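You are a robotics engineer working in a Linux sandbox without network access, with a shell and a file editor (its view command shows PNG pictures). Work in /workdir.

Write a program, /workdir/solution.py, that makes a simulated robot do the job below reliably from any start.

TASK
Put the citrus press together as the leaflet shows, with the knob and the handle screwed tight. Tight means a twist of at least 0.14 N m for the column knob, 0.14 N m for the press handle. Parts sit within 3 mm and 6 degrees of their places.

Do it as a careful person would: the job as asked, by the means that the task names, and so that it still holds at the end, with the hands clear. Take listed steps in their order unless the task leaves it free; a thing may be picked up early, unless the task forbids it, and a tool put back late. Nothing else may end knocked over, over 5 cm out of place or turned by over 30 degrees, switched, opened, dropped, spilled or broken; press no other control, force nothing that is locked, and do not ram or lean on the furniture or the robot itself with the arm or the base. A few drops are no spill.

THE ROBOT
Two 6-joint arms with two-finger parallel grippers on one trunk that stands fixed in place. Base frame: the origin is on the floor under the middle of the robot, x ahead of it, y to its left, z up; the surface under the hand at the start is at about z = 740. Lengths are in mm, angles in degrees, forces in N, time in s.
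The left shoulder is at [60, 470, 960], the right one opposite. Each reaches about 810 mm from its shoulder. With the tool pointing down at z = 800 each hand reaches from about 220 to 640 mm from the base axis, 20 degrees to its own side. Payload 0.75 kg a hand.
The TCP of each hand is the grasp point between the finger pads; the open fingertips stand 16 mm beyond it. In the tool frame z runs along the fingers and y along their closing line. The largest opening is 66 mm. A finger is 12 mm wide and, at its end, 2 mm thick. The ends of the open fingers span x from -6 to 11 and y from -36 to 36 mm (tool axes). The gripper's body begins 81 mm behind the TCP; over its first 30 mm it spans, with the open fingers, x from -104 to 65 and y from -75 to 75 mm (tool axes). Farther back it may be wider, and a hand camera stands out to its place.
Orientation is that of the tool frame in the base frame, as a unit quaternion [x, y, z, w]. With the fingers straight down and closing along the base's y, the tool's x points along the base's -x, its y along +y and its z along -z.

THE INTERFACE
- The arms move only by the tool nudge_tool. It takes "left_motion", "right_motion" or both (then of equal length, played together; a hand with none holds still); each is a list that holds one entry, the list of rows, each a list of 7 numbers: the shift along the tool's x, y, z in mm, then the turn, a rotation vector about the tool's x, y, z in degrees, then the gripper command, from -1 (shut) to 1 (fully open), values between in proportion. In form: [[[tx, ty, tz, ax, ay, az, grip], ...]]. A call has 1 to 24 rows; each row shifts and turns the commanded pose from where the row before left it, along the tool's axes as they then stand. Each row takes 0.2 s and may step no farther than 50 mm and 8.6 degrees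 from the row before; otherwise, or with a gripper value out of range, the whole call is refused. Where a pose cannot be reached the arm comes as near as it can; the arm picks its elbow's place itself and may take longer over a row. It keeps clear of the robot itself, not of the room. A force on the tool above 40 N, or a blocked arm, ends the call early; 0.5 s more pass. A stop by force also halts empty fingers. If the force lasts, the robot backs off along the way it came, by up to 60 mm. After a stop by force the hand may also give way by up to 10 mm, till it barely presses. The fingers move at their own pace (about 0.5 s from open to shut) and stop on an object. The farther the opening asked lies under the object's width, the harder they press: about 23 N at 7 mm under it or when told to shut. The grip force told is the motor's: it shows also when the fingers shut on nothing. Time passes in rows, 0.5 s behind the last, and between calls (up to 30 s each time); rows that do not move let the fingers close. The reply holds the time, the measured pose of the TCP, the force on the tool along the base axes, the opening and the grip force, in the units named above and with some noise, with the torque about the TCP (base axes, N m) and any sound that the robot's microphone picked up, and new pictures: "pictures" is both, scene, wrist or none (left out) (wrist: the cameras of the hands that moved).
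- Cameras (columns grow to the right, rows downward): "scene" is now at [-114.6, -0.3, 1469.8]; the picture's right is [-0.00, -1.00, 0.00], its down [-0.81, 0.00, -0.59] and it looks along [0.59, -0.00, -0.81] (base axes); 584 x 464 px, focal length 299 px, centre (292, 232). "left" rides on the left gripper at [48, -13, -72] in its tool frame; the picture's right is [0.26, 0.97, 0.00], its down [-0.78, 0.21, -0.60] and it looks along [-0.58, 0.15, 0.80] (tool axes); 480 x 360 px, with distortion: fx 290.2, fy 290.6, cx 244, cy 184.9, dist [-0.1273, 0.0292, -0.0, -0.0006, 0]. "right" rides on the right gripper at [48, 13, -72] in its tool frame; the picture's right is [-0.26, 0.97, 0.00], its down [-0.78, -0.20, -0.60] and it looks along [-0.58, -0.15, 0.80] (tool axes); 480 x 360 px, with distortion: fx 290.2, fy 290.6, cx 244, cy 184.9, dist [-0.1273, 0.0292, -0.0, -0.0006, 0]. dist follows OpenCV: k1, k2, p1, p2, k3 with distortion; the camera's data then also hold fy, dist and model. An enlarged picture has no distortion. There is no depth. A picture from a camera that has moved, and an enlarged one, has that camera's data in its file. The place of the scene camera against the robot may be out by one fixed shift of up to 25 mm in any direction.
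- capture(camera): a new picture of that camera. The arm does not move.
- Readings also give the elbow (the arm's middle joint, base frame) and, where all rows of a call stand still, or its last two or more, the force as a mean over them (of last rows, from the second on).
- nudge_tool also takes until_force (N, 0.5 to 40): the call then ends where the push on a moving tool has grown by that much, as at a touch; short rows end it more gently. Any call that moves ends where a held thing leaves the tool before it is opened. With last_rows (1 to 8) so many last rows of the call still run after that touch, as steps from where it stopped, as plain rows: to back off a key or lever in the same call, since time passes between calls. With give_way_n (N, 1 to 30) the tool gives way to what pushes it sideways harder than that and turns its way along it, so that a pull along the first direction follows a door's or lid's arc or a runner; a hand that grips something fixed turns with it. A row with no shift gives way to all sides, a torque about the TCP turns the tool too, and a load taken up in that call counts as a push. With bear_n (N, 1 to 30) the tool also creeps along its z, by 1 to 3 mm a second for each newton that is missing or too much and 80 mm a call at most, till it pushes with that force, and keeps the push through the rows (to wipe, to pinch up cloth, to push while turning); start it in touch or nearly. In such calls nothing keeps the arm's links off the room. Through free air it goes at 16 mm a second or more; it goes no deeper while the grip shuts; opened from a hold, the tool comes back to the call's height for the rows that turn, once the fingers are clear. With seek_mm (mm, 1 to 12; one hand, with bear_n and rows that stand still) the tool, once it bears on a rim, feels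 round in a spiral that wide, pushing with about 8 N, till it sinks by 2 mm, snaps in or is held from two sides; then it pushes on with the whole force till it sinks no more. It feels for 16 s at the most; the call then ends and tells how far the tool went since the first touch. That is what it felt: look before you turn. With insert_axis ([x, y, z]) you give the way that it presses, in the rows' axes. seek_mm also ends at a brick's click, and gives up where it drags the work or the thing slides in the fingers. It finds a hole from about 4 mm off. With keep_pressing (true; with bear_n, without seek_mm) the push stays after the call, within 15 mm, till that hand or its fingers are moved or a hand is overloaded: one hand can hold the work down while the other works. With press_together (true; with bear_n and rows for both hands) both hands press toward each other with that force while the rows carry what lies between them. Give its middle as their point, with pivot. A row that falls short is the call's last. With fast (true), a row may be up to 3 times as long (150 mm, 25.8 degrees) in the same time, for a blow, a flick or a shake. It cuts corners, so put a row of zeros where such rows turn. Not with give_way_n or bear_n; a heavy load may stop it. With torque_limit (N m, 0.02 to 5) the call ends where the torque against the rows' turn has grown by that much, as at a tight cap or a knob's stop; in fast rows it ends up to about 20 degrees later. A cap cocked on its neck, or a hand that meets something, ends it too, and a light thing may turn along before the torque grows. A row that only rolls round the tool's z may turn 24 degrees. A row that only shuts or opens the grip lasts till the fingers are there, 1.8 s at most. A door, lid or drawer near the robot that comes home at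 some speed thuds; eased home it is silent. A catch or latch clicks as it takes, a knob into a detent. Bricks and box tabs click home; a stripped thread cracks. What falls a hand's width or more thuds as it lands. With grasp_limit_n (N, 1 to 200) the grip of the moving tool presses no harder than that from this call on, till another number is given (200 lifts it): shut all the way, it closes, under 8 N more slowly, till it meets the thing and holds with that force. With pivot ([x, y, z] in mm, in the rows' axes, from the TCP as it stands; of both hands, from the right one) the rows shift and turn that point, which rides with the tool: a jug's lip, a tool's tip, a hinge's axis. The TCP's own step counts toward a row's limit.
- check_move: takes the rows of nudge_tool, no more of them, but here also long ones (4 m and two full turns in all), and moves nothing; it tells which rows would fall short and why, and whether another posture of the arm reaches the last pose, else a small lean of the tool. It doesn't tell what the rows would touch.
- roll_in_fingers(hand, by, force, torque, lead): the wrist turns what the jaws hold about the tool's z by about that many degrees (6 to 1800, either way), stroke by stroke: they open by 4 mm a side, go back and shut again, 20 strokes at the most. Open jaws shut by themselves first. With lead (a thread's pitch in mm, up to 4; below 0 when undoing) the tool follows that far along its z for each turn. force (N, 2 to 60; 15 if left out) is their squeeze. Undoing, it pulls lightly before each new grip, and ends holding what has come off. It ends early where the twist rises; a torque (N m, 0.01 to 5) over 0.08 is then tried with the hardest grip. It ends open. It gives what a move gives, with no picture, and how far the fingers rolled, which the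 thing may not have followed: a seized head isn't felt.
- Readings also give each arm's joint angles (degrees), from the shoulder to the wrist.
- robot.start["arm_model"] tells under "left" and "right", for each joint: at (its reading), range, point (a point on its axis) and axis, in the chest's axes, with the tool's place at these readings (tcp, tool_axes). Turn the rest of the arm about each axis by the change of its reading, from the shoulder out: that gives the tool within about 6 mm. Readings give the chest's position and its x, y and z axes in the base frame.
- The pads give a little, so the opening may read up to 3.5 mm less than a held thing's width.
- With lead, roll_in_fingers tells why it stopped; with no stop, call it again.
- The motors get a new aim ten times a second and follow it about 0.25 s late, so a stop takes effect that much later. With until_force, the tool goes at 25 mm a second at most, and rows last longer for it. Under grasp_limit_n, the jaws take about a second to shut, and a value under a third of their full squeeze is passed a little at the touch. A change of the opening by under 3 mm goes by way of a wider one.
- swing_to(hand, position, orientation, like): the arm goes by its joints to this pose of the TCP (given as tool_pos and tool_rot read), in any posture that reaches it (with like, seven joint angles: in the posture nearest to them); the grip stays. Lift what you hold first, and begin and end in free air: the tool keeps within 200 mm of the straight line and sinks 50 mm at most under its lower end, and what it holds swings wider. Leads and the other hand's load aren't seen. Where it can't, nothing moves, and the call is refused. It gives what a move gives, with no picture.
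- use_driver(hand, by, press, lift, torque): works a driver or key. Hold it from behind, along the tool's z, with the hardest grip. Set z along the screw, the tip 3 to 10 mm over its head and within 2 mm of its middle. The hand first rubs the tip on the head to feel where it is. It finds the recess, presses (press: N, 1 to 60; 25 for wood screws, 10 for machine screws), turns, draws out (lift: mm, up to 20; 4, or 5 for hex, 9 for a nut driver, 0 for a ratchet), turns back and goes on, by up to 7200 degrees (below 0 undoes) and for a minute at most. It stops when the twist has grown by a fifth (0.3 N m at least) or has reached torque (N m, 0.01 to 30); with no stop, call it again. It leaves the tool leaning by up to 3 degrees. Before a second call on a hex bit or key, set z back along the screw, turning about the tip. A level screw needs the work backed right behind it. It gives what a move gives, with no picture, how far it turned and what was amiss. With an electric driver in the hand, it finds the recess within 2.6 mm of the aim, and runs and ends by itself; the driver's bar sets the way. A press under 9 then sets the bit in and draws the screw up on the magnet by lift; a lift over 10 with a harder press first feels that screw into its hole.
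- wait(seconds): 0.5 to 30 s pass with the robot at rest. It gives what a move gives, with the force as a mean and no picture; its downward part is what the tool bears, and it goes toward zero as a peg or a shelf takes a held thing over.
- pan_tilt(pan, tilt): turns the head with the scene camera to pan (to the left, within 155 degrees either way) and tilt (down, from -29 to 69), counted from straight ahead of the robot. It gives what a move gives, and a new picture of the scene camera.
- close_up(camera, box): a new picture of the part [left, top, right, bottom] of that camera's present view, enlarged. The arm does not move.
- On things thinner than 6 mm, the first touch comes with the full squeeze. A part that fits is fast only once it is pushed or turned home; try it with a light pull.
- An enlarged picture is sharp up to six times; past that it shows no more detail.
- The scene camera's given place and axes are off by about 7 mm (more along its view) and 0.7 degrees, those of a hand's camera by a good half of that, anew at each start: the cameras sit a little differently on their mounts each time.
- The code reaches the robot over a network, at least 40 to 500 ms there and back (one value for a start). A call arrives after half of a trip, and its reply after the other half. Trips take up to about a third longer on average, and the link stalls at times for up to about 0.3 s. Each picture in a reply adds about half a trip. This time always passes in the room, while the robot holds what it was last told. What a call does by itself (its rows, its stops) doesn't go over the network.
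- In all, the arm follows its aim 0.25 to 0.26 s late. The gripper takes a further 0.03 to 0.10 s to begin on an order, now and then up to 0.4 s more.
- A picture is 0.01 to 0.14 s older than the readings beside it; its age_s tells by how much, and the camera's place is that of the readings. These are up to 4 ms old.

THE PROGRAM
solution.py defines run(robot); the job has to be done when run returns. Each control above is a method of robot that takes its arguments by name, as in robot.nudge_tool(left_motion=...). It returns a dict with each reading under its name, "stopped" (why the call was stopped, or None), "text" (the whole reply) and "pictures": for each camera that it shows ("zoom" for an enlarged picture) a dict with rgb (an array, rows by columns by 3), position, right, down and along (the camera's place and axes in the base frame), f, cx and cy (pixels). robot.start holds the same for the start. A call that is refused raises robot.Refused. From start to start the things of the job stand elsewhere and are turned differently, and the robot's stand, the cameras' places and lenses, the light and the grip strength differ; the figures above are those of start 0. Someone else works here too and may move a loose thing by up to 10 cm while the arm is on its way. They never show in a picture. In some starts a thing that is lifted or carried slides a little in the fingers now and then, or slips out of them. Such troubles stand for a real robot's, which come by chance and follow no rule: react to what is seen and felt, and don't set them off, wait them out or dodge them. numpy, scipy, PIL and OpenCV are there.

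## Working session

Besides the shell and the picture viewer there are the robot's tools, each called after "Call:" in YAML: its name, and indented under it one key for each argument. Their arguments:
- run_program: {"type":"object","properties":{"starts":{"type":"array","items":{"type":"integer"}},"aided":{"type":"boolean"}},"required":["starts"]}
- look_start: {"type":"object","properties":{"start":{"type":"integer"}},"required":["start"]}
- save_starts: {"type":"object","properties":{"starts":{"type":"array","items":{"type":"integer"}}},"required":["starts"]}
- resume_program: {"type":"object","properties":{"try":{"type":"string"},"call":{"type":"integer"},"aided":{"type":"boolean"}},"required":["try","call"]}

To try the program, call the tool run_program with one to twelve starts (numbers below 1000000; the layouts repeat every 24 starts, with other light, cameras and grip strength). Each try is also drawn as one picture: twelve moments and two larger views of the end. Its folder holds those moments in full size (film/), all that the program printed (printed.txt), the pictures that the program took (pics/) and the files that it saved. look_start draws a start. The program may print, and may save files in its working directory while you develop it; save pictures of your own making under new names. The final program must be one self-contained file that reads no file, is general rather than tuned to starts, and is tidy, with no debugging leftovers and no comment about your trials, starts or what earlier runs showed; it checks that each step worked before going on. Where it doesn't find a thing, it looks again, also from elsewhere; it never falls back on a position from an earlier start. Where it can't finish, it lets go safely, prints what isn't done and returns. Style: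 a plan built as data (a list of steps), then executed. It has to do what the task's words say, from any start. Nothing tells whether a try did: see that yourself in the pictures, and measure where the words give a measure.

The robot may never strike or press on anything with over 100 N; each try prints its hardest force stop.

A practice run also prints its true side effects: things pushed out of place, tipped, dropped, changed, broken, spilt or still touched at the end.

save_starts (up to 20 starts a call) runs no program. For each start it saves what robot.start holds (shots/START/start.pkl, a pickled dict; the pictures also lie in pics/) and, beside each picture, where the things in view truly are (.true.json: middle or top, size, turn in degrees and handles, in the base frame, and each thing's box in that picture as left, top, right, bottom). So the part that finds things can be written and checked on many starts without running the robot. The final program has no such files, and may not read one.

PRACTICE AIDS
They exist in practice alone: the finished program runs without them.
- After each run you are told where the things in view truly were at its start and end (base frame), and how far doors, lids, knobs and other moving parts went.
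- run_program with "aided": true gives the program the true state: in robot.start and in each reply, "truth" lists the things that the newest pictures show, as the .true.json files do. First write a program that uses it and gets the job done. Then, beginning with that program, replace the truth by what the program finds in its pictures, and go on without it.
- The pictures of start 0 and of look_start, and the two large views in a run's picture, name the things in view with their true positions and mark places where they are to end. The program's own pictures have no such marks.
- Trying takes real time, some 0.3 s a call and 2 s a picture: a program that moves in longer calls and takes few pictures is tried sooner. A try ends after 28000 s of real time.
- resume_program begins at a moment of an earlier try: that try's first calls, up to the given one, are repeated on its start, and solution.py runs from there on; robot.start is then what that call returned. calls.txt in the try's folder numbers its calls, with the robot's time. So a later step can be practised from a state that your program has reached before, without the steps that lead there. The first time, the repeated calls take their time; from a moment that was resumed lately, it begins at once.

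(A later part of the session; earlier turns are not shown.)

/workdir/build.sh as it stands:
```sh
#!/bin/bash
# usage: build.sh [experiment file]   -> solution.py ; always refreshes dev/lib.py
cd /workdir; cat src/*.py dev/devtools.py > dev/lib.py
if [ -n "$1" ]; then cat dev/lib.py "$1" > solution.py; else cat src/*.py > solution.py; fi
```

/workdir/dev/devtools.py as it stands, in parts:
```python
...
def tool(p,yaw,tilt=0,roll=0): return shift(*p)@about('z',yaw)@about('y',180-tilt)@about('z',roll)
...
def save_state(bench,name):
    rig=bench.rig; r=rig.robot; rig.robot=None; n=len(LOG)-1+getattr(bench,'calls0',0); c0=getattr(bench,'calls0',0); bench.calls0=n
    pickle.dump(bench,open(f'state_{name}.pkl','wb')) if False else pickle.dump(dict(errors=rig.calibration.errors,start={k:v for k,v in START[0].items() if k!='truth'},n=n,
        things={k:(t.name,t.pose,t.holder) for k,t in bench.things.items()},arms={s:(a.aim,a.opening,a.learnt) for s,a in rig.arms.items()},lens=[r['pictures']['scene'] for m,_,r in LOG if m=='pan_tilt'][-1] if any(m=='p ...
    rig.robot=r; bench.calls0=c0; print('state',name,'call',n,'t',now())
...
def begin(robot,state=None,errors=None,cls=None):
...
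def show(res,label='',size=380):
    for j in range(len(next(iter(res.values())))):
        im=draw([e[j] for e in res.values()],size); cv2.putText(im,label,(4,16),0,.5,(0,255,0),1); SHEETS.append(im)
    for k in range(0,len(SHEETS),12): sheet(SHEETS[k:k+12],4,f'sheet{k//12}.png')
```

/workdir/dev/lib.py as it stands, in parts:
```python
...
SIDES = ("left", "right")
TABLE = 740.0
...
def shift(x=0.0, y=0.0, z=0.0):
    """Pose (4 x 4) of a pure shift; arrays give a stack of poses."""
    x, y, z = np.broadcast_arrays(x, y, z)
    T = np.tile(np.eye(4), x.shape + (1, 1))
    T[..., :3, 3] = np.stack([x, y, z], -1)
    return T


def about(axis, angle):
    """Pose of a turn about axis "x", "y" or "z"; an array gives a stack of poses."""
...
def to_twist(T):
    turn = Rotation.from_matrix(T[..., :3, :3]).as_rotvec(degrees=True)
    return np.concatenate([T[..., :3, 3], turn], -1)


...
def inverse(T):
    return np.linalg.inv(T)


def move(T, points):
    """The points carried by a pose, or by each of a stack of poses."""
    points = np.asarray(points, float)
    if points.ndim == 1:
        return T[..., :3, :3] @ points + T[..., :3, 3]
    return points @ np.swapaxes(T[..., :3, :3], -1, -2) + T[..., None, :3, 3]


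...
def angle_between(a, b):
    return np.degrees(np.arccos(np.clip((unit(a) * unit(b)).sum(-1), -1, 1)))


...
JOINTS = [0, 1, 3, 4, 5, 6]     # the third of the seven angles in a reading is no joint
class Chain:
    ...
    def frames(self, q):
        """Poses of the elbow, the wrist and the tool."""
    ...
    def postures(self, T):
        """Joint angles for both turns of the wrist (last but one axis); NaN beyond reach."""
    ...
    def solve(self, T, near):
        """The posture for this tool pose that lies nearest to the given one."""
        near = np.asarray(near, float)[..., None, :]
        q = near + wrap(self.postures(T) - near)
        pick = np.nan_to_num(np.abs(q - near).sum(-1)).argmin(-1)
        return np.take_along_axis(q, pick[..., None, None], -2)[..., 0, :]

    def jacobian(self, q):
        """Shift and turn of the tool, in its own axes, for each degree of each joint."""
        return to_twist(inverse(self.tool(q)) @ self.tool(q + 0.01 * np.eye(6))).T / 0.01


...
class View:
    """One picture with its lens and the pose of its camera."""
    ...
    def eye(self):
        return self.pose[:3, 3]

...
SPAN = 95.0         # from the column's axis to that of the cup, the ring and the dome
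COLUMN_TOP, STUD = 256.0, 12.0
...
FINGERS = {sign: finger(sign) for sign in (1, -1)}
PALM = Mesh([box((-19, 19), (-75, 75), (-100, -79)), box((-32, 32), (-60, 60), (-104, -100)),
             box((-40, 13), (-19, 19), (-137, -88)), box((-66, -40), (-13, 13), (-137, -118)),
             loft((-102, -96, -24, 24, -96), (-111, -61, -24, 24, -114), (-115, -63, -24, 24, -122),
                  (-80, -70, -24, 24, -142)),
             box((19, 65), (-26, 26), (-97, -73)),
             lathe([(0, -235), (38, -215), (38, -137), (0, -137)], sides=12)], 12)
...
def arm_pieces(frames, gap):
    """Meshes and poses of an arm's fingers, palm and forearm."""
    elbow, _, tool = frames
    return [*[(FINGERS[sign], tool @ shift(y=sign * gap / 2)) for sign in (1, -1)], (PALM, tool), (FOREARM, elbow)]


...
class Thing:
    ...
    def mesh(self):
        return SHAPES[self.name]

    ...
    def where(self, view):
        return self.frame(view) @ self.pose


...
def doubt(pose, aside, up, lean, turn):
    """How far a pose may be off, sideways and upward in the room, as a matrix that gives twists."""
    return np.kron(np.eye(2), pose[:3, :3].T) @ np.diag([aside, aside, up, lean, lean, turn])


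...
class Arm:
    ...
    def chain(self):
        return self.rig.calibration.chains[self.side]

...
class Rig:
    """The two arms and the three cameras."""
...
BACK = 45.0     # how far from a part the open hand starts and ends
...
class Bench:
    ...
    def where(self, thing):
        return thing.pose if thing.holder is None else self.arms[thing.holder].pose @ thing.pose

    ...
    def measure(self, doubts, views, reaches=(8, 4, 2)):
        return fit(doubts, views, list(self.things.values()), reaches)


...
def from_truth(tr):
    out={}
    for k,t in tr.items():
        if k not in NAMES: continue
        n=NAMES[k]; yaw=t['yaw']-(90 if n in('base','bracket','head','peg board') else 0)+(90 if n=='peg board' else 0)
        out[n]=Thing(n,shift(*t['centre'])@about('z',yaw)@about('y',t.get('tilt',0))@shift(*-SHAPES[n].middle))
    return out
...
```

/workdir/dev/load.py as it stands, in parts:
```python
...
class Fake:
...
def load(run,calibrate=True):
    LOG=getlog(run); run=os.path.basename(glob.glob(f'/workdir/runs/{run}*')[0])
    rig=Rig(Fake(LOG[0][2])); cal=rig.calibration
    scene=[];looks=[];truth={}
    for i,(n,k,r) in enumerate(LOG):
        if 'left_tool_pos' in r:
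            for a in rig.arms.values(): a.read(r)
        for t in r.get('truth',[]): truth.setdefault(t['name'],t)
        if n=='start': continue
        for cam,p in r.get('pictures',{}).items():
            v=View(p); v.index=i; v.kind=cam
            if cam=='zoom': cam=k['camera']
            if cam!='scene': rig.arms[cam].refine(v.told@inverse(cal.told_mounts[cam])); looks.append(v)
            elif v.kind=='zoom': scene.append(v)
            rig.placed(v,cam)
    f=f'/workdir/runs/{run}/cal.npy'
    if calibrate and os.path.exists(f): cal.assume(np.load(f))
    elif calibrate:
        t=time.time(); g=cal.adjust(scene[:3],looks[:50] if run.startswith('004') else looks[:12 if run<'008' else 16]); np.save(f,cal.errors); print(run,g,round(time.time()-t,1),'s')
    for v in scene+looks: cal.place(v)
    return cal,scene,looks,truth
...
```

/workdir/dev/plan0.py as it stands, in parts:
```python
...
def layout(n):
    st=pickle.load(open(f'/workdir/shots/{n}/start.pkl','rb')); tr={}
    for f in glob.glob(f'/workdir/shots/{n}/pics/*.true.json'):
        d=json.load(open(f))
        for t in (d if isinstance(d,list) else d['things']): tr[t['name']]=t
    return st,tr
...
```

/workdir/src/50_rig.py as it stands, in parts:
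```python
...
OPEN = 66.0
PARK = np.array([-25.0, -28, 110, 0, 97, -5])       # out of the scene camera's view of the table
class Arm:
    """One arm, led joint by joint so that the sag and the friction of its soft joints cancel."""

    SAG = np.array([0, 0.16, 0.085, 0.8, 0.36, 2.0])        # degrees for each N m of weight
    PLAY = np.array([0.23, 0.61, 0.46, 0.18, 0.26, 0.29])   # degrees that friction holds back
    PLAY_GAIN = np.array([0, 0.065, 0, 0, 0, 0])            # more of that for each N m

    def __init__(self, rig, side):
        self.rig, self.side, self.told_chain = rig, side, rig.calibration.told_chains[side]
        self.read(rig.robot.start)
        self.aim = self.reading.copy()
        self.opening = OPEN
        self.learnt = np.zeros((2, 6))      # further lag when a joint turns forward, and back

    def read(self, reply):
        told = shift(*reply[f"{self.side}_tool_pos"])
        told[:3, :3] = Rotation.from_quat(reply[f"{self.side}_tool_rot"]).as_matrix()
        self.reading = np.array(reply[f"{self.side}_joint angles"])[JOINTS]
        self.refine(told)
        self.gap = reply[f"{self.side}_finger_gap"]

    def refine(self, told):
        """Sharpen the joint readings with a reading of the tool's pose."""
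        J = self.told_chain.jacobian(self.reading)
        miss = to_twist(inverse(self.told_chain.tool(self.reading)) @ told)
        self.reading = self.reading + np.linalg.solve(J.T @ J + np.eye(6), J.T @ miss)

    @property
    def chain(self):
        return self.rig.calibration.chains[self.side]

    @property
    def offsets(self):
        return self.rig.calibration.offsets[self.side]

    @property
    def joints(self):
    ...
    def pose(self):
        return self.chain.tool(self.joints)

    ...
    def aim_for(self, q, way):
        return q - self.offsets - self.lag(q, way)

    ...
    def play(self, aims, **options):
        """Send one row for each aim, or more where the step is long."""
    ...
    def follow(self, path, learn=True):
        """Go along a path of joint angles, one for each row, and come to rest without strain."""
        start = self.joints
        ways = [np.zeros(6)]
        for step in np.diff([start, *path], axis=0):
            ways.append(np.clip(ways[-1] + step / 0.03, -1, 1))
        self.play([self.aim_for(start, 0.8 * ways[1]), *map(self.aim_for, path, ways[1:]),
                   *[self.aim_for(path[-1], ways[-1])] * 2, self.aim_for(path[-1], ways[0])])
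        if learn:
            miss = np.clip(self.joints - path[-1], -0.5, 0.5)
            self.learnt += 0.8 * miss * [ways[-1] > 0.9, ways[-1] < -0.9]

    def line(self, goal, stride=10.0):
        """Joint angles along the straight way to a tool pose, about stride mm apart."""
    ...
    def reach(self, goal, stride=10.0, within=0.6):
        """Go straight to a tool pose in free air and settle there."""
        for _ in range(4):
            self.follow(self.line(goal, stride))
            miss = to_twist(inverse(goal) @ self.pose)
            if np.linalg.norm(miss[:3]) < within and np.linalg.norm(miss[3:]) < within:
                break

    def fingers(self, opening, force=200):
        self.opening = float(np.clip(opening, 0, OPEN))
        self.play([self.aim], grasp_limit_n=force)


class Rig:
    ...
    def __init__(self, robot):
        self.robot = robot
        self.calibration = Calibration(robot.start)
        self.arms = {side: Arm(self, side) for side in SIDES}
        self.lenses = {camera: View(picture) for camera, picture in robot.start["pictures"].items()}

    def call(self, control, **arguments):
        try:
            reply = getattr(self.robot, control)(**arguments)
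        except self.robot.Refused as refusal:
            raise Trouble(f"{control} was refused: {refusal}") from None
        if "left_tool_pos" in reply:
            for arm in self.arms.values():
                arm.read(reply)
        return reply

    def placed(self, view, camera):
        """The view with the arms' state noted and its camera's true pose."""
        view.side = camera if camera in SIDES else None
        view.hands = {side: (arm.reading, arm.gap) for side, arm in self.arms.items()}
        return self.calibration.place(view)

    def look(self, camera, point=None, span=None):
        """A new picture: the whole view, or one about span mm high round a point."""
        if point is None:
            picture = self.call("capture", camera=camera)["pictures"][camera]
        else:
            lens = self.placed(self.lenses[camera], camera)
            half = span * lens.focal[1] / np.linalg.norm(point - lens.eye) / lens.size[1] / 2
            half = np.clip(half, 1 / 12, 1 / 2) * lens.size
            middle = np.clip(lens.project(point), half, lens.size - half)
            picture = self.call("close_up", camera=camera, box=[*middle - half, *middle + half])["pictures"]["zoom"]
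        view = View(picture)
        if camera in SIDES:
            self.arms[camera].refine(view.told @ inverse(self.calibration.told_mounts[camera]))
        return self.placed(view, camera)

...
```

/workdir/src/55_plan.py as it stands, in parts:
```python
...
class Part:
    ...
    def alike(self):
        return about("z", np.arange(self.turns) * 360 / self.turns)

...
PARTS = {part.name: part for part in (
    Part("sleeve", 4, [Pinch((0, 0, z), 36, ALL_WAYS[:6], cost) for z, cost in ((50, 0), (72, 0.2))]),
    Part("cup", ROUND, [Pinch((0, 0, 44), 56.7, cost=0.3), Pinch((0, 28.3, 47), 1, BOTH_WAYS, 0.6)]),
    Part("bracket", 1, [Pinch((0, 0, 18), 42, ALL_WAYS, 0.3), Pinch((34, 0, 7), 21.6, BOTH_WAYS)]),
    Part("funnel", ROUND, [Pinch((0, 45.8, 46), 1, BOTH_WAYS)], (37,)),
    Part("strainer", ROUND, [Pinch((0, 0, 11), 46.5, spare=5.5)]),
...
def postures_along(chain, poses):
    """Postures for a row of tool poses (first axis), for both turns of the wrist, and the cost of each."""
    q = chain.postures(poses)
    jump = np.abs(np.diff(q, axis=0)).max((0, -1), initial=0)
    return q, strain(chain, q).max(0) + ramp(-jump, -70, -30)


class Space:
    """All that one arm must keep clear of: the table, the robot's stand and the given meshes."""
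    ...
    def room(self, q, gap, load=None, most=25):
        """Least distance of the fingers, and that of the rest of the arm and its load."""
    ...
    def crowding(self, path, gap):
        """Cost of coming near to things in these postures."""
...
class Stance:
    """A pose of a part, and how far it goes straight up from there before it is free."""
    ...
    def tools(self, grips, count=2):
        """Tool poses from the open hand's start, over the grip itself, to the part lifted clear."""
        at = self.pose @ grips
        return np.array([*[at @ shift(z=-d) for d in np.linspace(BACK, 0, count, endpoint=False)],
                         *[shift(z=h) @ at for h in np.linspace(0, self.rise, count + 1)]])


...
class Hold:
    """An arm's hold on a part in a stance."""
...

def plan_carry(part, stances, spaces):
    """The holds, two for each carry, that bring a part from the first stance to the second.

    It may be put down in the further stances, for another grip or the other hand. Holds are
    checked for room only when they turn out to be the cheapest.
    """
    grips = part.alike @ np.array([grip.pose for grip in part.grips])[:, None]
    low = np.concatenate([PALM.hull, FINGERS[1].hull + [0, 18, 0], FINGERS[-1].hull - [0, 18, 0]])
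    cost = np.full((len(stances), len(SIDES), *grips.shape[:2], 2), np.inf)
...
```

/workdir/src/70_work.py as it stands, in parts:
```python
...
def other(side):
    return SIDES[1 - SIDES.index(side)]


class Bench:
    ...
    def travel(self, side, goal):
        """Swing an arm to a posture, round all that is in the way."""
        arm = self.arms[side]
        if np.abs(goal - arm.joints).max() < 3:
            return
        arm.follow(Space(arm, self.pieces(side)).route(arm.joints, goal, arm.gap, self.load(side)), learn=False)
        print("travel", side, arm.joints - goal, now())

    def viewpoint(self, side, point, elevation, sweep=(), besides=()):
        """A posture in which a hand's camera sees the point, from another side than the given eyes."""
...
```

```bash
cd /workdir; python3 - <<'E'
s=open('src/50_rig.py').read()
a=s.index("    def read(self, reply):"); b=s.index("    @property\n    def chain")
s=s[:a]+'''    def read(self, reply):
        """Take the joint readings, sharpened by the reading of the tool's pose."""
        told = shift(*reply[f"{self.side}_tool_pos"])
        told[:3, :3] = Rotation.from_quat(reply[f"{self.side}_tool_rot"]).as_matrix()
        q = np.array(reply[f"{self.side}_joint angles"])[JOINTS]
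        J = self.told_chain.jacobian(q)
        self.reading = q + np.linalg.solve(J.T @ J + np.eye(6), J.T @ to_twist(inverse(self.told_chain.tool(q)) @ told))
        self.gap = reply[f"{self.side}_finger_gap"]

'''+s[b:]
s=s.replace("[0.23, 0.61, 0.46, 0.18, 0.26, 0.29]","[0.15, 0.61, 0.34, 0.10, 0.12, 0.12]").replace("[0, 0.065, 0, 0, 0, 0]","[0, 0.075, 0, 0, 0, 0]")
s=s.replace("step / 0.03","step / 0.06").replace("self.learnt += 0.8 * miss","self.learnt += 0.25 * miss")
s=s.replace("""        view = View(picture)
        if camera in SIDES:
            self.arms[camera].refine(view.told @ inverse(self.calibration.told_mounts[camera]))
        return self.placed(view, camera)""","""        return self.placed(View(picture), camera)""")
s=s.replace('''round a point."""
        if point is None:''','''round a point."""
        if not self.settled:
            self.call("wait", seconds=0.5)
        if point is None:''')
s=s.replace('''        if "left_tool_pos" in reply:
''','''        if "left_tool_pos" in reply:
            self.settled = control == "wait"
''')
s=s.replace("        self.robot = robot\n","        self.robot, self.settled = robot, False\n")
open('src/50_rig.py','w').write(s)
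s=open('dev/load.py').read()
s=s.replace("rig.arms[cam].refine(v.told@inverse(cal.told_mounts[cam])); ","")
open('dev/load.py','w').write(s)
s=open('src/35_parts.py').read()
open('src/35_parts.py','w').write(s)
E
cat >> dev/devtools.py <<'E'
HOME={'sleeve':(0,16),'cup':(95,16),'bracket':(0,106),'funnel':(95,80),'strainer':(95,116),'spring':(0,134),'head':(0,209),'handle':(85,252.6),'knob':(0,256)}
def refit(b,name,span=None,reaches=(14,7,3,2),extra=()):
    t=b.things[name]; v=b.rig.look('scene',move(t.pose,t.mesh.middle),span or max(2.4*t.mesh.radius,100))
    r=b.measure({t:doubt(t.pose,8,.5,.3,5)},[v,*extra],reaches); show(r,name); return r
def err(b,thing,goal): return to_twist(inverse(goal)@b.where(thing))
def goto(b,thing,goal,stride=10,learn=True):
    arm=b.arms[thing.holder]; arm.follow(arm.line(goal@inverse(thing.pose),stride),learn); return err(b,thing,goal)
E
cat > dev/exp8.py <<'E'
@guarded
def run(robot):
    b=begin(robot,'/workdir/runs/010_start0/state_hover.pkl'); rig=b.rig; arm=b.arms['left']; arm.learnt[:]=0
    base=b.things['base']; th=b.things['sleeve']; at=lambda h: base.pose@shift(0,0,h)@about('z',90); top=move(base.pose,[0,0,262]); o='right'
    def look(label,reaches):
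        vs=[rig.look('scene',top+[0,0,45],140),rig.look(o,top+[0,0,25],130)]
        p=th.pose; pb=base.pose; r=b.measure({th:doubt(b.where(th),3,3,2,5),base:doubt(base.pose,2,1,.2,.3)},vs,reaches); show(r,label)
        print(label,'in hand',to_twist(inverse(p)@th.pose),'base',to_twist(inverse(pb)@base.pose))
    look('hover',(12,6,3,2)); goto(b,th,at(276)); goto(b,th,at(260)); look('low',(4,2))
    for k,(dx,dy,dw) in enumerate([(0,0,0),(1,0,0),(0,1,0),(-1,0,0),(0,-1,0),(2,0,0),(0,2,0),(-2,0,0),(0,-2,0),(3,0,0),(0,3,0),(0,0,2),(0,0,-2),(0,0,4),(0,0,-4),(0,0,7),(0,0,0),(0,0,0)]):
        off=shift(dx,dy)@about('z',dw); goto(b,th,at(260)@off,learn=False); goto(b,th,at(260)@off); e0=err(b,th,at(256)); goto(b,th,at(248)@off,4,False); e=err(b,th,at(256))
        print((dx,dy,dw),e0[[0,1,2,5]],'->',e[[0,1,2,5]])
    goto(b,th,at(260),learn=False); look('end',(4,2)); print(arm.learnt)
E
./build.sh dev/exp8.py
```

```text
(no output)
```

Call:
resume_program:
  try: "010_start0"
  call: 34

```text
start 0: the program ran to its end; ended at 189 s after 66 calls; force stops 0; side effects: cp sleeve is still touched; picture: runs/013_start0/film.png
truly, at the start (base frame, mm): press base middle [500.0, 18.0, 874.0], turned -81.0 degrees; juice cup middle [322.0, 28.0, 768.0], turned 64.0 degrees; spacer sleeve middle [571.0, 224.0, 785.0], turned -171.0 degrees; ring bracket middle [440.0, 262.0, 754.0], turned -110.0 degrees; juice funnel middle [410.0, -329.0, 764.0], turned -159.0 degrees; strainer cone middle [548.0, -146.0, 761.0], turned 117.0 degrees; coil spring middle [663.0, 152.0, 777.0], turned -63.0 degrees; press head middle [498.0, 421.0, 768.0], turned -90.0 degrees; column knob middle [449.0, -144.0, 754.0], turned -97.0 degrees; press handle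 middle [559.0, -395.0, 789.0], turned -16.0 degrees; drying ring middle [381.0, -229.0, 760.0], turned 90.0 degrees; peg board middle [548.0, -295.0, 751.0], turned -90.0 degrees
truly, at the end (base frame, mm): press base middle [500.0, 18.0, 874.0], turned -81.0 degrees; juice cup middle [322.0, 28.0, 768.0], turned 64.0 degrees; spacer sleeve middle [561.0, 28.0, 1045.0], turned 98.0 degrees; ring bracket middle [440.0, 262.0, 754.0], turned -110.0 degrees; juice funnel middle [410.0, -329.0, 764.0], turned -159.0 degrees; strainer cone middle [548.0, -146.0, 761.0], turned 117.0 degrees; coil spring middle [663.0, 152.0, 777.0], turned -63.0 degrees; press head middle [498.0, 421.0, 768.0], turned -90.0 degrees; column knob middle [449.0, -144.0, 754.0], turned -97.0 degrees; press handle middle [559.0, -395.0, 789.0], turned -16.0 degrees; leaflet middle [721.0, -220.0, 873.0], turned -90.0 degrees; drying ring middle [381.0, -229.0, 760.0], turned 90.0 degrees; peg board middle [548.0, -295.0, 751.0], turned -90.0 degrees
hover in hand [ 1.44 -0.63 -0.39 -0.52 -0.5   1.13] base [-2.57  0.42 -0.34 -0.09 -0.09  0.17]
low in hand [-0.07  0.78 -0.5  -0.    0.04  0.32] base [-0.9  -0.27 -0.   -0.08 -0.02  0.14]
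(0, 0, 0) [-0.33 -0.4   2.44 -0.03] -> [ 0.14 -0.46 -9.56  0.04]
(1, 0, 0) [ 0.62 -0.73  2.04  0.08] -> [ 1.14 -0.38 -9.34 -0.22]
(0, 1, 0) [0.18 0.68 3.85 0.11] -> [ 1.17 -0.45 -8.86 -0.27]
(-1, 0, 0) [-0.53 -1.12  4.43 -0.16] -> [  0.2   -0.85 -11.17  -0.05]
(0, -1, 0) [ 1.07 -1.52  1.93 -0.04] -> [ 0.56 -0.57 -7.15  0.21]
(2, 0, 0) [2.26 0.13 1.25 0.08] -> [ 1.75 -0.14 -9.44  0.12]
(0, 2, 0) [1.32 1.46 1.77 0.05] -> [ 0.72 -0.62 -9.84 -0.03]
(-2, 0, 0) [-1.95 -0.94  4.33 -0.25] -> [-0.91 -0.75 -7.47 -0.15]
(0, -2, 0) [-0.15 -2.8   5.24  0.01] -> [-0.55 -0.81 -8.24  0.08]
(3, 0, 0) [ 3.94 -0.77  4.28  0.06] -> [ 5.59  0.22 -0.09  0.09]
(0, 3, 0) [0.76 3.39 6.59 0.01] -> [2.48 3.74 0.12 0.64]
(0, 0, 2) [-1.24 -0.39  2.77  1.88] -> [ 2.2   0.1  -2.77  1.92]
(0, 0, -2) [-0.4   0.11  3.22 -1.73] -> [ 0.16 -0.73 -8.37 -1.93]
(0, 0, 4) [-0.03 -0.43 -3.97  3.47] -> [ 0.13 -0.32 -3.93  3.73]
(0, 0, -4) [ 0.13 -0.22  3.09 -3.91] -> [ 1.67 -0.36 -1.77 -3.6 ]
(0, 0, 7) [0.04 1.22 4.65 7.14] -> [ 3.32  0.48 -1.61  7.27]
(0, 0, 0) [ 1.25 -1.07  7.37 -0.17] -> [ 1.06 -0.51 -9.14  0.21]
(0, 0, 0) [ 0.82  0.3   5.15 -0.2 ] -> [ 0.76 -0.45 -9.96 -0.06]
end in hand [-0.47 -0.24  0.86 -0.35  0.56 -1.2 ] base [ 0.03 -0.15 -0.45 -0.09  0.01  0.11]
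[[ 0.03  0.02 -0.05 -0.04 -0.04 -0.08]
 [ 0.1   0.27  0.23  0.1   0.04  0.13]]
```

```bash
cd /workdir; python3 - <<'E'
s=open('src/55_plan.py').read()
a=s.index("def plan_carry(")
s=s[:a]+'''def cheapest_carries(cost, most):
    """Stance, arm and grip of each hold on the cheapest way from stance 0 to stance 1."""
    to_go, onward = [np.where(np.arange(len(cost)) == 1, 0, np.inf)], []
    for _ in range(most):
        onward.append((cost + to_go[-1][:, None, None]).min(0))
        to_go.append(np.minimum(to_go[0], (cost + onward[-1]).min((1, 2))))
    holds, stance = [], 0
    while stance != 1 and np.isfinite(to_go.pop()[stance]):
        arm, grip = np.unravel_index((cost[stance] + onward.pop()).argmin(), cost.shape[1:])
        holds.append((stance, arm, grip))
        stance = (cost[:, arm, grip] + to_go[-1]).argmin()
        holds.append((stance, arm, grip))
    return holds


def plan_carries(part, stances, spaces):
    """The holds, two for each carry, that bring a part from the first stance to the second, and their cost.

    It may be put down in the further stances, for another grip or the other hand. A hold is
    checked for room only once it is part of the cheapest way.
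    """
    grips = part.alike @ np.array([grip.pose for grip in part.grips])[:, None]
    outline = np.concatenate([PALM.hull, FINGERS[1].hull + [0, 18, 0], FINGERS[-1].hull - [0, 18, 0]])
    cost = np.full((len(stances), len(SIDES), *grips.shape[:2], 2), np.inf)
    for s, stance in enumerate(stances):
        height = (stance.pose @ grips)[..., 2, :]
        above = (height[..., :3] @ outline.T).min(-1) + height[..., 3] > TABLE + 2
        for a, side in enumerate(SIDES):
            cost[s, a, above] = postures_along(spaces[side].chain, stance.tools(grips[above]))[1] + stance.cost / 2
    cost = cost.reshape(*cost.shape[:3], -1) + np.array([grip.cost / 2 for grip in part.grips])[:, None]
    best, checked, found, least = cost.min(-1), {}, None, np.inf
    for tries in range(6000):
        keys = [(*key, cost[key].argmin()) for key in cheapest_carries(best, 3 if len(stances) > 2 else 1)]
        if not keys or least <= sum(cost[key] for key in keys) + 0.003 * tries:
            break
        for key in keys[::-1]:
            s, a, k, m = key
            if key not in checked:
                space, grip = spaces[SIDES[a]], part.grips[k]
                path = space.chain.postures(stances[s].tools(grips[k, m // 2], 4))[:, m % 2]
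                checked[key] = Hold(stances[s], SIDES[a], grip, part.alike[m // 2], path)
                cost[key] += space.crowding([path[4], *path], grip.opening) if np.isfinite(path).all() else np.inf
                best[s, a, k] = cost[s, a, k].min()
                if np.isinf(cost[key]):
                    break
        else:
            if sum(cost[key] for key in keys) < least:
                found, least = [checked[key] for key in keys], sum(cost[key] for key in keys)
    return found, least
'''
open('src/55_plan.py','w').write(s)
E
sed -i 's/plan_carry/plan_carries/g' dev/plan0.py; ./build.sh; cd dev; cat > t19.py <<'E'
from plan0 import *
st,tr=layout(0); rig=Rig(Fake(st)); th=from_truth(tr); B=th['base'].pose
for n in ('sleeve','cup','bracket','funnel','strainer','spring'): th[n].pose=B@shift(HOME[n][0],0,HOME[n][1])
part=PARTS['head']; G=np.array([g.pose for g in part.grips])
for nm,S in (('goal',Stance(B@shift(0,0,209),72)),('src',Stance(th['head'].pose))):
  for side in SIDES:
    sp=Space(rig.arms[side],[(t.mesh,t.pose) for t in th.values() if t.name!='head'])
    q,c=postures_along(sp.chain,S.tools(G)); ok=np.flatnonzero(np.isfinite(c.min(1))); print(nm,side,len(ok))
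    for k in ok:
        T=G[k]; tilt=angle_between(T[:3,2],np.array([0,0,-1.]))
        if 40<tilt<75 and abs(np.degrees(np.arctan2(-T[1,2],-T[0,2])))<50: m=c[k].argmin(); print('  ',part.grips[k].width,round(tilt),round(np.degrees(np.arctan2(-T[1,2],-T[0,2]))),'camup' if T[2,0]>0 else 'camdn',c[k].min().round(1),np.array(sp.room(q[2,k,m],part.grips[k].opening)))
E
python3 t19.py | head -70
```

```text
goal left 11
   22 54 0 camup 0.9 [25 25]
   22 54 0 camup 0.9 [25 25]
   22 60 0 camdn 0.6 [25 25]
   22 60 0 camdn 0.6 [25 25]
   22 60 0 camup 0.5 [25 25]
   22 60 0 camup 0.5 [25 25]
   22 66 0 camdn 0.4 [25 25]
   22 66 0 camdn 0.4 [25 25]
   22 66 0 camup 0.3 [25 25]
   22 72 0 camdn 0.2 [25 25]
goal right 12
   22 54 0 camdn 0.7 [25 25]
   22 54 0 camdn 0.6 [25 25]
   22 54 0 camup 0.6 [25 25]
   22 54 0 camup 0.5 [25 25]
   22 60 0 camdn 0.3 [25 25]
   22 60 0 camdn 0.3 [25 25]
   22 60 0 camup 0.3 [25 25]
   22 60 0 camup 0.3 [25 25]
   22 66 0 camdn 0.2 [25 25]
   22 66 0 camdn 0.2 [25 25]
   22 66 0 camup 0.1 [25 25]
   22 72 0 camdn 0.1 [25 25]
src left 285
   42 42 -15 camdn 0.5 [21.19 25.  ]
   42 42 -15 camup 0.5 [16.65 25.  ]
   42 42 -15 camup 0.5 [21.85 25.  ]
   42 42 0 camdn 0.7 [21.19 25.  ]
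   42 42 0 camup 0.6 [16.65 25.  ]
   42 42 0 camup 0.6 [21.85 25.  ]
   42 48 0 camup 0.5 [17.17 15.75]
   42 48 0 camup 0.5 [21.85 20.44]
   42 54 0 camup 0.7 [17.81  0.87]
   42 54 0 camup 0.7 [21.92  4.98]
   42 42 15 camdn 0.2 [21.19 25.  ]
   42 42 15 camup 0.2 [21.85 25.  ]
   22 42 0 camdn 0.5 [24.98 25.  ]
   22 42 0 camdn 0.5 [25 25]
   22 42 0 camup 0.6 [25 25]
   22 42 0 camup 0.6 [25 25]
   22 48 0 camdn 0.2 [25 25]
   22 48 0 camdn 0.2 [25 25]
   22 48 0 camup 0.5 [25.   24.75]
   22 48 0 camup 0.5 [25 25]
   22 54 0 camdn 0.0 [25 25]
   22 54 0 camdn 0.0 [25 25]
   22 54 0 camup 0.7 [25.    9.87]
   22 54 0 camup 0.7 [25.   13.98]
   22 60 0 camdn 0.0 [25.   21.02]
   22 60 0 camdn 0.0 [25.   24.52]
   22 60 0 camup 0.8 [25.   -4.72]
   22 60 0 camup 0.8 [25.   -1.22]
   22 66 0 camdn 0.0 [25.   11.08]
   22 66 0 camdn 0.0 [25.   13.92]
   22 66 0 camup 0.9 [ 25.   -17.31]
   22 72 0 camdn 0.0 [25.    3.58]
src right 0
```

```bash
cd /workdir/dev; sed -i "s/^HOME=.*//" plan0.py; (time python3 plan0.py 0 1 2 3 4 6 > ../tmp/a.txt 2>&1 &  python3 plan0.py 12 14 17 18 23 > ../tmp/b.txt 2>&1; wait); cat ../tmp/a.txt ../tmp/b.txt
```

```text
sleeve 1200 1.3; cup 135 0.3; bracket 1305 2.4; funnel 27 0.2; strainer 29 0.1; spring 200 0.3; head 857 2.2; knob 100 0.1; handle 200 0.2; 
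0 col 559,27 | sle L60w36 0.1 1s | cup L30w57 0.3 0s | bra L54w42 1.0 1s | fun R30w1 0.6 1s | str R24w46 1.2 5s | spr L60w35 0.4 1s | hea L60w22 0.6 0s | han R60w26 0.0 0s | kno R60w33 3.0 1s 
1 col 511,-30 | sle L72w36 0.6 0s | cup R12w57 0.3 0s | bra L0w42,L54w42 3.6 9s | fun R12w1 0.6 2s | str R12w46 0.8 5s | spr L66w35 0.2 1s | hea L60w22 0.6 0s | han R42w26 0.0 0s | kno R54w33 0.3 1s 
2 col 514,-52 | sle R54w36 0.3 4s | cup R12w57 0.3 0s | bra L54w42 1.2 1s | fun R24w1 0.5 1s | str R12w46 0.8 6s | spr L66w35 0.3 1s | hea L66w22 1.4 0s | han R36w26 0.0 0s | kno R54w33 0.1 1s 
3 col 511,70 | sle L60w36 0.0 1s | cup L24w57 0.3 0s | bra L54w42 1.1 1s | fun R30w1 0.6 1s | str R30w46 1.3 7s | spr L42w35 0.0 0s | hea L54w22 0.0 0s | han R60w26 0.0 1s | kno R54w33 1.1 1s 
4 col 483,8 | sle L60w36 0.1 1s | cup L36w57 0.4 0s | bra L54w42 1.2 0s | fun R36w1 2.5 0s | str R48w46 2.9 1s | spr L66w35 0.5 2s | hea L36w22 0.2 0s | han R66w26 0.2 1s | kno R48w33 0.0 0s 
6 col 561,-16 | sle R60w36 0.6 4s | cup R30w57 0.3 0s | bra L12w42,L54w42 4.5 6s | fun R30w1 0.6 2s | str R18w46 1.1 4s | spr L66w35 0.3 1s | hea L60w22 0.8 0s | han R48w26 0.0 0s | kno R60w33 0.3 1s 
sleeve 1200 1.4; cup 135 0.3; bracket 1305 2.2; funnel 27 0.2; strainer 29 0.1; spring 200 0.2; head 857 2.2; knob 100 0.1; handle 200 0.2; 
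12 col 500,66 | sle L60w36 0.1 1s | cup L24w57 0.3 0s | bra L54w42 0.9 1s | fun R30w1 0.6 1s | str R30w46 1.4 4s | spr L42w35 0.0 0s | hea L42w22 0.0 0s | han R54w26 0.0 0s | kno R54w33 0.7 1s 
14 col 492,132 | sle L60w36 0.1 0s | cup L12w57 0.3 0s | bra L54w42 0.9 2s | fun R36w1 0.9 0s | str L24w46 1.5 3s | spr L36w35 1.3 4s | hea L30w22,L24w22 2.8 1s | han NONE inf 6s | kno R60w33 2.9 0s 
17 col 622,11 | sle L72w36 1.0 0s | cup L36w57 0.3 0s | bra L48w42,L54w42 4.9 4s | fun R36w1 0.7 0s | str R30w46 1.7 4s | spr L66w35 0.6 1s | hea L0w22,L18w22,L66w22 3.0 2s | han R72w26 0.0 0s | kno R0w33,R42w33,R84w33 2.7 4s 
18 col 452,122 | sle L60w36 0.0 2s | cup L18w57 0.3 1s | bra L54w42 1.1 2s | fun R36w1 0.7 1s | str R30w46 1.7 4s | spr L36w35 0.0 1s | hea L18w22 0.0 0s | han R66w26 0.0 1s | kno NONE inf 1s 
23 col 555,-66 | sle L72w36 1.1 0s | cup R18w57 0.3 0s | bra NONE inf 1s | fun R24w1 0.5 0s | str R12w46 0.8 5s | spr L66w35 0.6 1s | hea L24w22,R48w22 2.3 1s | han R42w26 0.0 0s | kno NONE inf 30s 
real	1m27.625s
user	1m25.274s
sys	0m1.104s
```

```bash
cd /workdir; cat > src/75_job.py <<'E'
# ---------------------------------------------------------------- the job

@dataclass
class Step:
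    """A part, the thing it goes on, and its place in that thing's axes."""

    part: str
    on: str
    at: tuple
    mouth: float        # how far above its place the part begins to be guided
    rise: float         # how far above its place it is free
    twist: float = 0.0  # for a screwed part


PLAN = [
    Step("sleeve", "base", (0, 0, 16), 240, 264),
    Step("cup", "base", (SPAN, 0, 16), 3, 40),
    Step("bracket", "base", (0, 0, 106), 150, 174),
    Step("funnel", "bracket", (SPAN, 0, -25.8), 14, 48),
    Step("strainer", "funnel", (0, 0, 36.2), 16, 36),
    Step("spring", "base", (0, 0, 134), 122, 146),
    Step("head", "base", (0, 0, 209), 47, 71),
    Step("handle", "head", (85, 0, 43.6), 12, 30, 0.14),
    Step("knob", "base", (0, 0, COLUMN_TOP), 12, 30, 0.14),
]
E
cat >> src/70_work.py <<'E'

    def park(self, side):
        self.travel(side, PARK)

    def pick(self, thing, hold):
        """Grip a thing and lift it clear."""
        arm = self.arms[hold.side]
        self.park(other(hold.side))
        self.travel(hold.side, hold.postures[0])
        arm.fingers(hold.grip.opening)
        middle = move(thing.pose, thing.mesh.middle)
        views = [self.rig.look(hold.side), self.rig.look("scene", middle, 2.4 * thing.mesh.radius + 30)]
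        before = thing.pose
        show(self.measure({thing: doubt(thing.pose, 5, 1, 0.5, 4)}, views, (12, 6, 3, 2)), "pick")
        print("pick moved", to_twist(inverse(before) @ thing.pose))
        grip = thing.pose @ hold.turn @ hold.grip.pose
        arm.reach(grip @ shift(z=-BACK / 2), within=1.5)
        arm.reach(grip, within=1.5)
        arm.fingers(0)
        print("gap", arm.gap, hold.grip.width)
        thing.pose, thing.holder = inverse(arm.pose) @ thing.pose @ hold.turn, hold.side
        goal = shift(z=hold.stance.rise) @ arm.pose
        arm.follow(arm.line(goal), learn=False)
        print("lifted", arm.gap, arm.pose[:3, 3] - goal[:3, 3])

    def guide(self, thing, goal, stride=10.0, learn=True):
        """Move a held thing straight to a pose; returns how far it stays off, in that pose's axes."""
        arm = self.arms[thing.holder]
        arm.follow(arm.line(goal @ inverse(thing.pose), stride), learn)
        return to_twist(inverse(goal) @ self.where(thing))

    def release(self, thing, opening):
        arm = self.arms[thing.holder]
        arm.relax()
        thing.pose, thing.holder = self.where(thing), None
        arm.fingers(opening)
        arm.follow(arm.line(arm.pose @ shift(z=-BACK)))

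    def hover(self, step, thing, hold):
        arm, support, watcher = self.arms[hold.side], self.things[step.on], other(hold.side)
        self.travel(hold.side, hold.postures[-1])
        focus = move(support.pose, np.add(step.at, [0, 0, step.mouth + 15]))
        sweep = [piece for q in hold.postures for piece in arm_pieces(arm.chain.frames(q), OPEN)]
        eye = self.rig.placed(self.rig.lenses["scene"], "scene").eye
        q = self.viewpoint(watcher, focus, 20, sweep, [eye])
        print("watcher", q)
        self.travel(watcher, q)
        for height, reaches in ((step.rise - 4, (16, 8, 4, 2)), (step.mouth + 5, (4, 2))):
            self.guide(thing, support.pose @ shift(*step.at) @ shift(z=height) @ hold.turn)
            self.sight(step, thing, reaches)

    def sight(self, step, thing, reaches):
        support = self.things[step.on]
        middle = move(self.where(thing), thing.mesh.middle)
        span = 1.7 * thing.mesh.radius + 60
        views = [self.rig.look(camera, middle - [0, 0, 15], span) for camera in ("scene", other(thing.holder))]
        views.append(self.rig.look(thing.holder))
        p, pb = thing.pose, support.pose
        show(self.measure({thing: doubt(self.where(thing), 3, 3, 3, 5), support: doubt(support.pose, 2, 1, 0.3, 0.3)},
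                          views, reaches), thing.name)
        print("in hand", to_twist(inverse(p) @ thing.pose), "support", to_twist(inverse(pb) @ support.pose))

    def lower(self, step, thing, hold):
        support = self.things[step.on]
        home = support.pose @ shift(*step.at) @ hold.turn
        depth = max(step.mouth - 9, -2)
        for attempt in range(6):
            print("aim", self.guide(thing, shift(z=step.mouth + 5) @ home))
            off = self.guide(thing, shift(z=depth) @ home, 4, False)
            print("entry", off)
            if off[2] < 4.5:
                break
        if depth > -2:
            print("down", self.guide(thing, shift(z=-3) @ home, 8, False))
E
python3 - <<'E'
s=open('/workdir/src/50_rig.py').read()
s=s.replace("    def fingers(self","""    def relax(self):
        \"\"\"Aim at where the arm stands, so that it presses on nothing.\"\"\"
        self.play([self.aim_for(self.joints, np.zeros(6))])

    def fingers(self""")
open('/workdir/src/50_rig.py','w').write(s)
E
cat >> dev/devtools.py <<'E'
def do_step(b,step,stop=False):
    th=b.things[step.part]; sup=b.things[step.on]
    spaces={s:Space(b.arms[s],[(t.mesh,t.pose) for t in b.things.values() if t is not th]) for s in SIDES}
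    holds,c=plan_carries(PARTS[step.part],[Stance(th.pose),Stance(sup.pose@shift(*step.at),step.rise)],spaces); h,h2=holds
    print('==',step.part,h.side,round(c,2),'tilt',round(angle_between(h.grip.pose[:3,2],np.array([0,0,-1.]))),'w',h.grip.width,h2.postures[4])
    b.pick(th,h); b.hover(step,th,h2)
    if stop: return h2
    b.lower(step,th,h2); b.release(th,h.grip.opening)
    mid=move(th.pose,th.mesh.middle); vs=[b.rig.look(c,mid,1.7*th.mesh.radius+60) for c in ('scene',other(h.side))]
    show(b.measure({th:doubt(th.pose,3,3,3,5),sup:doubt(sup.pose,2,1,.3,.3)},vs,(12,6,3,2)),'check'); print('check',to_twist(inverse(sup.pose@shift(*step.at)@h2.turn)@th.pose))
    save_state(b,step.part)
E
cat > dev/exp9.py <<'E'
@guarded
def run(robot):
    b=begin(robot,'/workdir/runs/010_start0/state_sleeve.pkl')
    for a in b.arms.values(): a.learnt[:]=0
    for step in PLAN[1:7]: do_step(b,step)
E
./build.sh dev/exp9.py
```

```text
(no output)
```

Call:
resume_program:
  try: "010_start0"
  call: 62

```text
start 0: the program ran to its end; ended at 581 s after 209 calls; force stops 0; side effects: none; picture: runs/014_start0/film.png
truly, at the start (base frame, mm): press base middle [500.0, 18.0, 874.0], turned -81.0 degrees; juice cup middle [322.0, 28.0, 768.0], turned 64.0 degrees; spacer sleeve middle [571.0, 224.0, 785.0], turned -171.0 degrees; ring bracket middle [440.0, 262.0, 754.0], turned -110.0 degrees; juice funnel middle [410.0, -329.0, 764.0], turned -159.0 degrees; strainer cone middle [548.0, -146.0, 761.0], turned 117.0 degrees; coil spring middle [663.0, 152.0, 777.0], turned -63.0 degrees; press head middle [498.0, 421.0, 768.0], turned -90.0 degrees; column knob middle [449.0, -144.0, 754.0], turned -97.0 degrees; press handle middle [559.0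, -395.0, 789.0], turned -16.0 degrees; drying ring middle [381.0, -229.0, 760.0], turned 90.0 degrees; peg board middle [548.0, -295.0, 751.0], turned -90.0 degrees
truly, at the end (base frame, mm): press base middle [500.0, 18.0, 874.0], turned -81.0 degrees; juice cup middle [467.0, 14.0, 784.0], turned 163.0 degrees; spacer sleeve middle [560.0, 28.0, 801.0], turned 100.0 degrees; ring bracket middle [499.0, 18.0, 859.0], turned -81.0 degrees; juice funnel middle [410.0, -329.0, 764.0], turned -159.0 degrees; strainer cone middle [462.0, 15.0, 876.0], turned 96.0 degrees; coil spring middle [559.0, 28.0, 912.0], turned -97.0 degrees; press head middle [498.0, 421.0, 768.0], turned -90.0 degrees; column knob middle [449.0, -144.0, 754.0], turned -97.0 degrees; press handle middle [559.0, -395.0, 789.0], turned -16.0 degrees; leaflet middle [721.0, -220.0, 873.0], turned -90.0 degrees; peg board middle [548.0, -295.0, 751.0], turned -90.0 degrees; drying ring middle [381.0, -229.0, 760.0], turned 90.0 degrees
.75 -0.   -0.05 -0.  ]
in hand [-0.33 -0.26  0.54 -0.42  0.56 -0.09] support [ 0.81 -0.25 -0.65 -0.04 -0.08  0.01]
aim [-1.32 -0.92 -1.26 -0.19  0.11 -0.17]
entry [-2.02 -0.11 -1.14  0.1   0.1  -0.15]
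down [ 1.25 -0.75  3.28 -0.18 -0.37 -0.3 ]
check [ 2.07  2.03 -0.05 -0.43  8.25 -0.91]
state strainer call 207 t 404.9
== spring left 0.47 tilt 72 w 35.4 [  32.38   41.9    78.81  103.81   32.73 -117.59]
travel right [-0.07 -0.   -0.39 -0.34  0.11 -0.02] 417.6
travel left [ 0.03  0.21 -0.59 -0.75  0.19  0.64] 424.9
pick moved [ 0.73  0.99 -0.13  0.05 -0.12  0.02]
gap 32.3 35.4
lifted 32.3 [-0.57  0.37 -3.43]
travel left [-0.23 -0.04  0.19  0.11  0.08 -0.02] 448.3
watcher [20.61 44.45 65.48 94.17 68.96 54.98]
travel right [ 0.08  0.02 -0.17  0.16  0.25  0.11] 453.9
in hand [ 0.16  1.06 -0.49  1.44  0.01 -0.07] support [ 0.11  0.1  -0.04 -0.09  0.05  0.06]
in hand [-0.39 -0.36 -0.01  0.31  0.2   2.55] support [-0.21 -0.32 -0.07 -0.02  0.03  0.06]
aim [-0.57  1.28 -0.18 -0.08 -0.15 -0.05]
entry [ 0.45  0.08  0.04 -0.11 -0.16 -0.28]
down [ 0.14 -0.72  2.55 -0.06 -0.27 -0.18]
check [ 0.25 -0.22 -0.36  0.26 -1.    1.9 ]
state spring call 242 t 479.8
== head left 0.69 tilt 60 w 22 [ 59.17  47.33  49.59 -59.72  68.19  84.58]
travel right [-0.41 -0.06 -0.35  0.17  0.1  -0.36] 488.1
travel left [  8.07 -13.51 -37.71  63.48  51.21 -78.9 ] 494.9
pick moved [-0.15 -0.03  0.78  0.09  0.12 -0.02]
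gap 0.3 22
lifted 0.3 [  96.69 -136.89   99.87]
travel left [ -25.68   23.13   -6.59  186.06 -145.87 -193.44] 575.2
watcher [20.6  44.15 65.98 94.24 68.99 54.77]
travel right [-0.09 -0.02 -0.24  0.01  0.49 -0.1 ] 580.6
Traceback (most recent call last):
  File "solution.py", line 1322, in run
    try: f(robot)
         ~^^^^^^^
  File "solution.py", line 1387, in run
    for step in PLAN[1:7]: do_step(b,step)
                           ~~~~~~~^^^^^^^^
  File "solution.py", line 1377, in do_step
    b.pick(th,h); b.hover(step,th,h2)
                  ~~~~~~~^^^^^^^^^^^^
  File "solution.py", line 1229, in hover
    self.guide(thing, support.pose @ shift(*step.at) @ shift(z=height) @ hold.turn)
    ~~~~~~~~~~^^^^^^^^^^^^^^^^^^^^^^^^^^^^^^^^^^^^^^^^^^^^^^^^^^^^^^^^^^^^^^^^^^^^^
  File "solution.py", line 1209, in guide
    arm.follow(arm.line(goal @ inverse(thing.pose), stride), learn)
               ~~~~~~~~^^^^^^^^^^^^^^^^^^^^^^^^^^^^^^^^^^^^
  File "solution.py", line 816, in line
    raise Trouble(f"the {self.side} arm cannot reach")
<run_path>.Trouble: the left arm cannot reach
```

```bash
cd /workdir; head -62 runs/014_start0/printed.txt
```

```text
== cup left 0.31 tilt 30 w 56.7 [47.81 46.42 74.64  2.96 29.69 -4.88]
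travel right [ 0.24 -0.3   0.07 -0.05  0.09  0.41] 111.2
travel left [ 0.29 -0.02  0.65  0.39 -0.61 -0.14] 120.2
pick moved [ 0.69 -0.36  0.33 -0.14 -0.3   1.9 ]
gap 54.9 56.7
lifted 54.9 [-0.51  0.65 -1.26]
travel left [-0.12  0.36 -0.29  0.16  0.03 -0.39] 143.2
watcher [  32.44   41.47   84.58   53.7    43.66 -109.61]
travel right [ 0.08  0.02 -0.17  0.04  0.1   0.38] 150.8
in hand [ 0.75 -0.26  0.04 -0.12 -0.59 -3.55] support [ 1.    0.92  0.54  0.3  -0.24 -0.3 ]
in hand [ 0.02 -0.33  0.08 -0.22  0.13 -2.5 ] support [ 0.15  0.26  0.1   0.22 -0.08 -0.08]
aim [ 1.54 -0.74  0.42  0.07 -0.28  0.02]
entry [ 0.53  0.13  2.06  0.07 -0.34 -0.28]
check [ 0.19  1.2  -0.99  0.48  0.19  0.36]
state cup call 98 t 171.8
== bracket left 1.02 tilt 54 w 42 [ 47.79  45.24  73.87 -63.59  23.42  78.71]
travel right [ 0.13  0.09 -0.02 -0.14 -0.27  0.15] 184.0
travel left [ 0.04  0.48 -0.42  0.23 -0.    0.18] 192.5
pick moved [-0.37  0.05  0.68  0.11  0.01  0.06]
gap 40.7 42
lifted 40.7 [ 1.86  0.91 -3.13]
travel left [-0.17 -0.54  0.99 -0.37 -0.24  0.31] 217.0
watcher [  26.87   31.08   74.38 -100.03  -40.73  -27.82]
travel right [-0.1   0.39 -0.58 -0.38 -0.32  1.22] 225.9
in hand [ 0.27  1.8   0.18  0.2   0.33 -0.12] support [ 0.52 -1.17 -0.03 -0.11  0.15  0.18]
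in hand [-0.11  0.09 -0.08  0.    0.13  0.03] support [-0.29  0.07 -0.14  0.01  0.08  0.13]
aim [-0.46  0.24  0.61 -0.04  0.24  0.01]
entry [-1.23  0.79  6.31  0.38  0.59 -0.05]
aim [-1.78 -1.12 -3.2  -0.12 -0.   -0.07]
entry [-1.04  0.38 -0.26 -0.21  0.22  0.08]
down [-0.81  0.55  3.66 -0.1   0.49  0.3 ]
check [ 0.35 -0.3   0.58  0.47  1.99  0.35]
state bracket call 137 t 256.5
== funnel right 0.54 tilt 30 w 1 [ 48.12  40.21  71.91  22.83  44.43 129.94]
travel left [ 0.17 -0.23  0.5  -0.2  -0.28  0.35] 267.8
travel right [ 0.1  -0.05  0.04 -0.05 -0.08  0.12] 275.9
pick moved [ 0.18 -1.08  0.17 -3.39  0.24  4.22]
gap 0.1 1
lifted 0.1 [-0.05  0.26 -0.34]
travel right [ 0.01 -0.26  0.42 -0.11 -0.2   0.05] 296.4
watcher [ 34.12  32.23  77.73  29.24  56.88 -83.9 ]
travel left [-0.06  0.02 -0.2   0.25 -0.06 -0.15] 302.2
in hand [ 2.43  0.62 -2.87  2.42 -1.55 -0.54] support [ 1.16 -0.18  0.46 -0.07 -0.25 -0.37]
in hand [ 0.61  0.14  0.05  1.33 -0.03 -0.38] support [-1.13  0.11  0.4  -0.12 -0.07 -0.18]
aim [-0.86 -1.52 -0.43 -0.19 -0.04  0.04]
entry [-0.72  0.04 -0.05  0.   -0.09 -0.05]
down [-1.06 -0.8   1.32 -0.21 -0.27 -0.25]
check [ 1.84  0.29  1.85 -5.29 -1.92 -1.32]
state funnel call 171 t 325.4
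== strainer right 1.03 tilt 24 w 46.5 [  54.28   42.71   66.35  -16.57   43.61 -154.89]
travel left [-0.28 -0.03  0.69 -0.15 -0.68 -0.01] 337.2
travel right [-0.48 -0.1   0.46  0.3  -0.3  -0.58] 341.4
pick moved [-0.38 -0.31  0.79  0.01 -0.07  0.41]
gap 47.4 46.5
lifted 47.4 [-0.47 -1.06 -0.57]
travel right [-0.01 -0.09  0.48 -0.27 -0.25  0.52] 376.7
watcher [ 22.54  41.81  68.23  61.84  77.77 -20.1 ]
travel left [-0.25  0.    0.03  0.23  0.39 -0.65] 381.8
in hand [ 0.35  1.93  0.93  0.7   0.34 -0.21] support [-0.98  0.39  0.75 -0.   -0.05 -0.  ]
in hand [-0.33 -0.26  0.54 -0.42  0.56 -0.09] support [ 0.81 -0.25 -0.65 -0.04 -0.08  0.01]
aim [-1.32 -0.92 -1.26 -0.19  0.11 -0.17]
entry [-2.02 -0.11 -1.14  0.1   0.1  -0.15]
```

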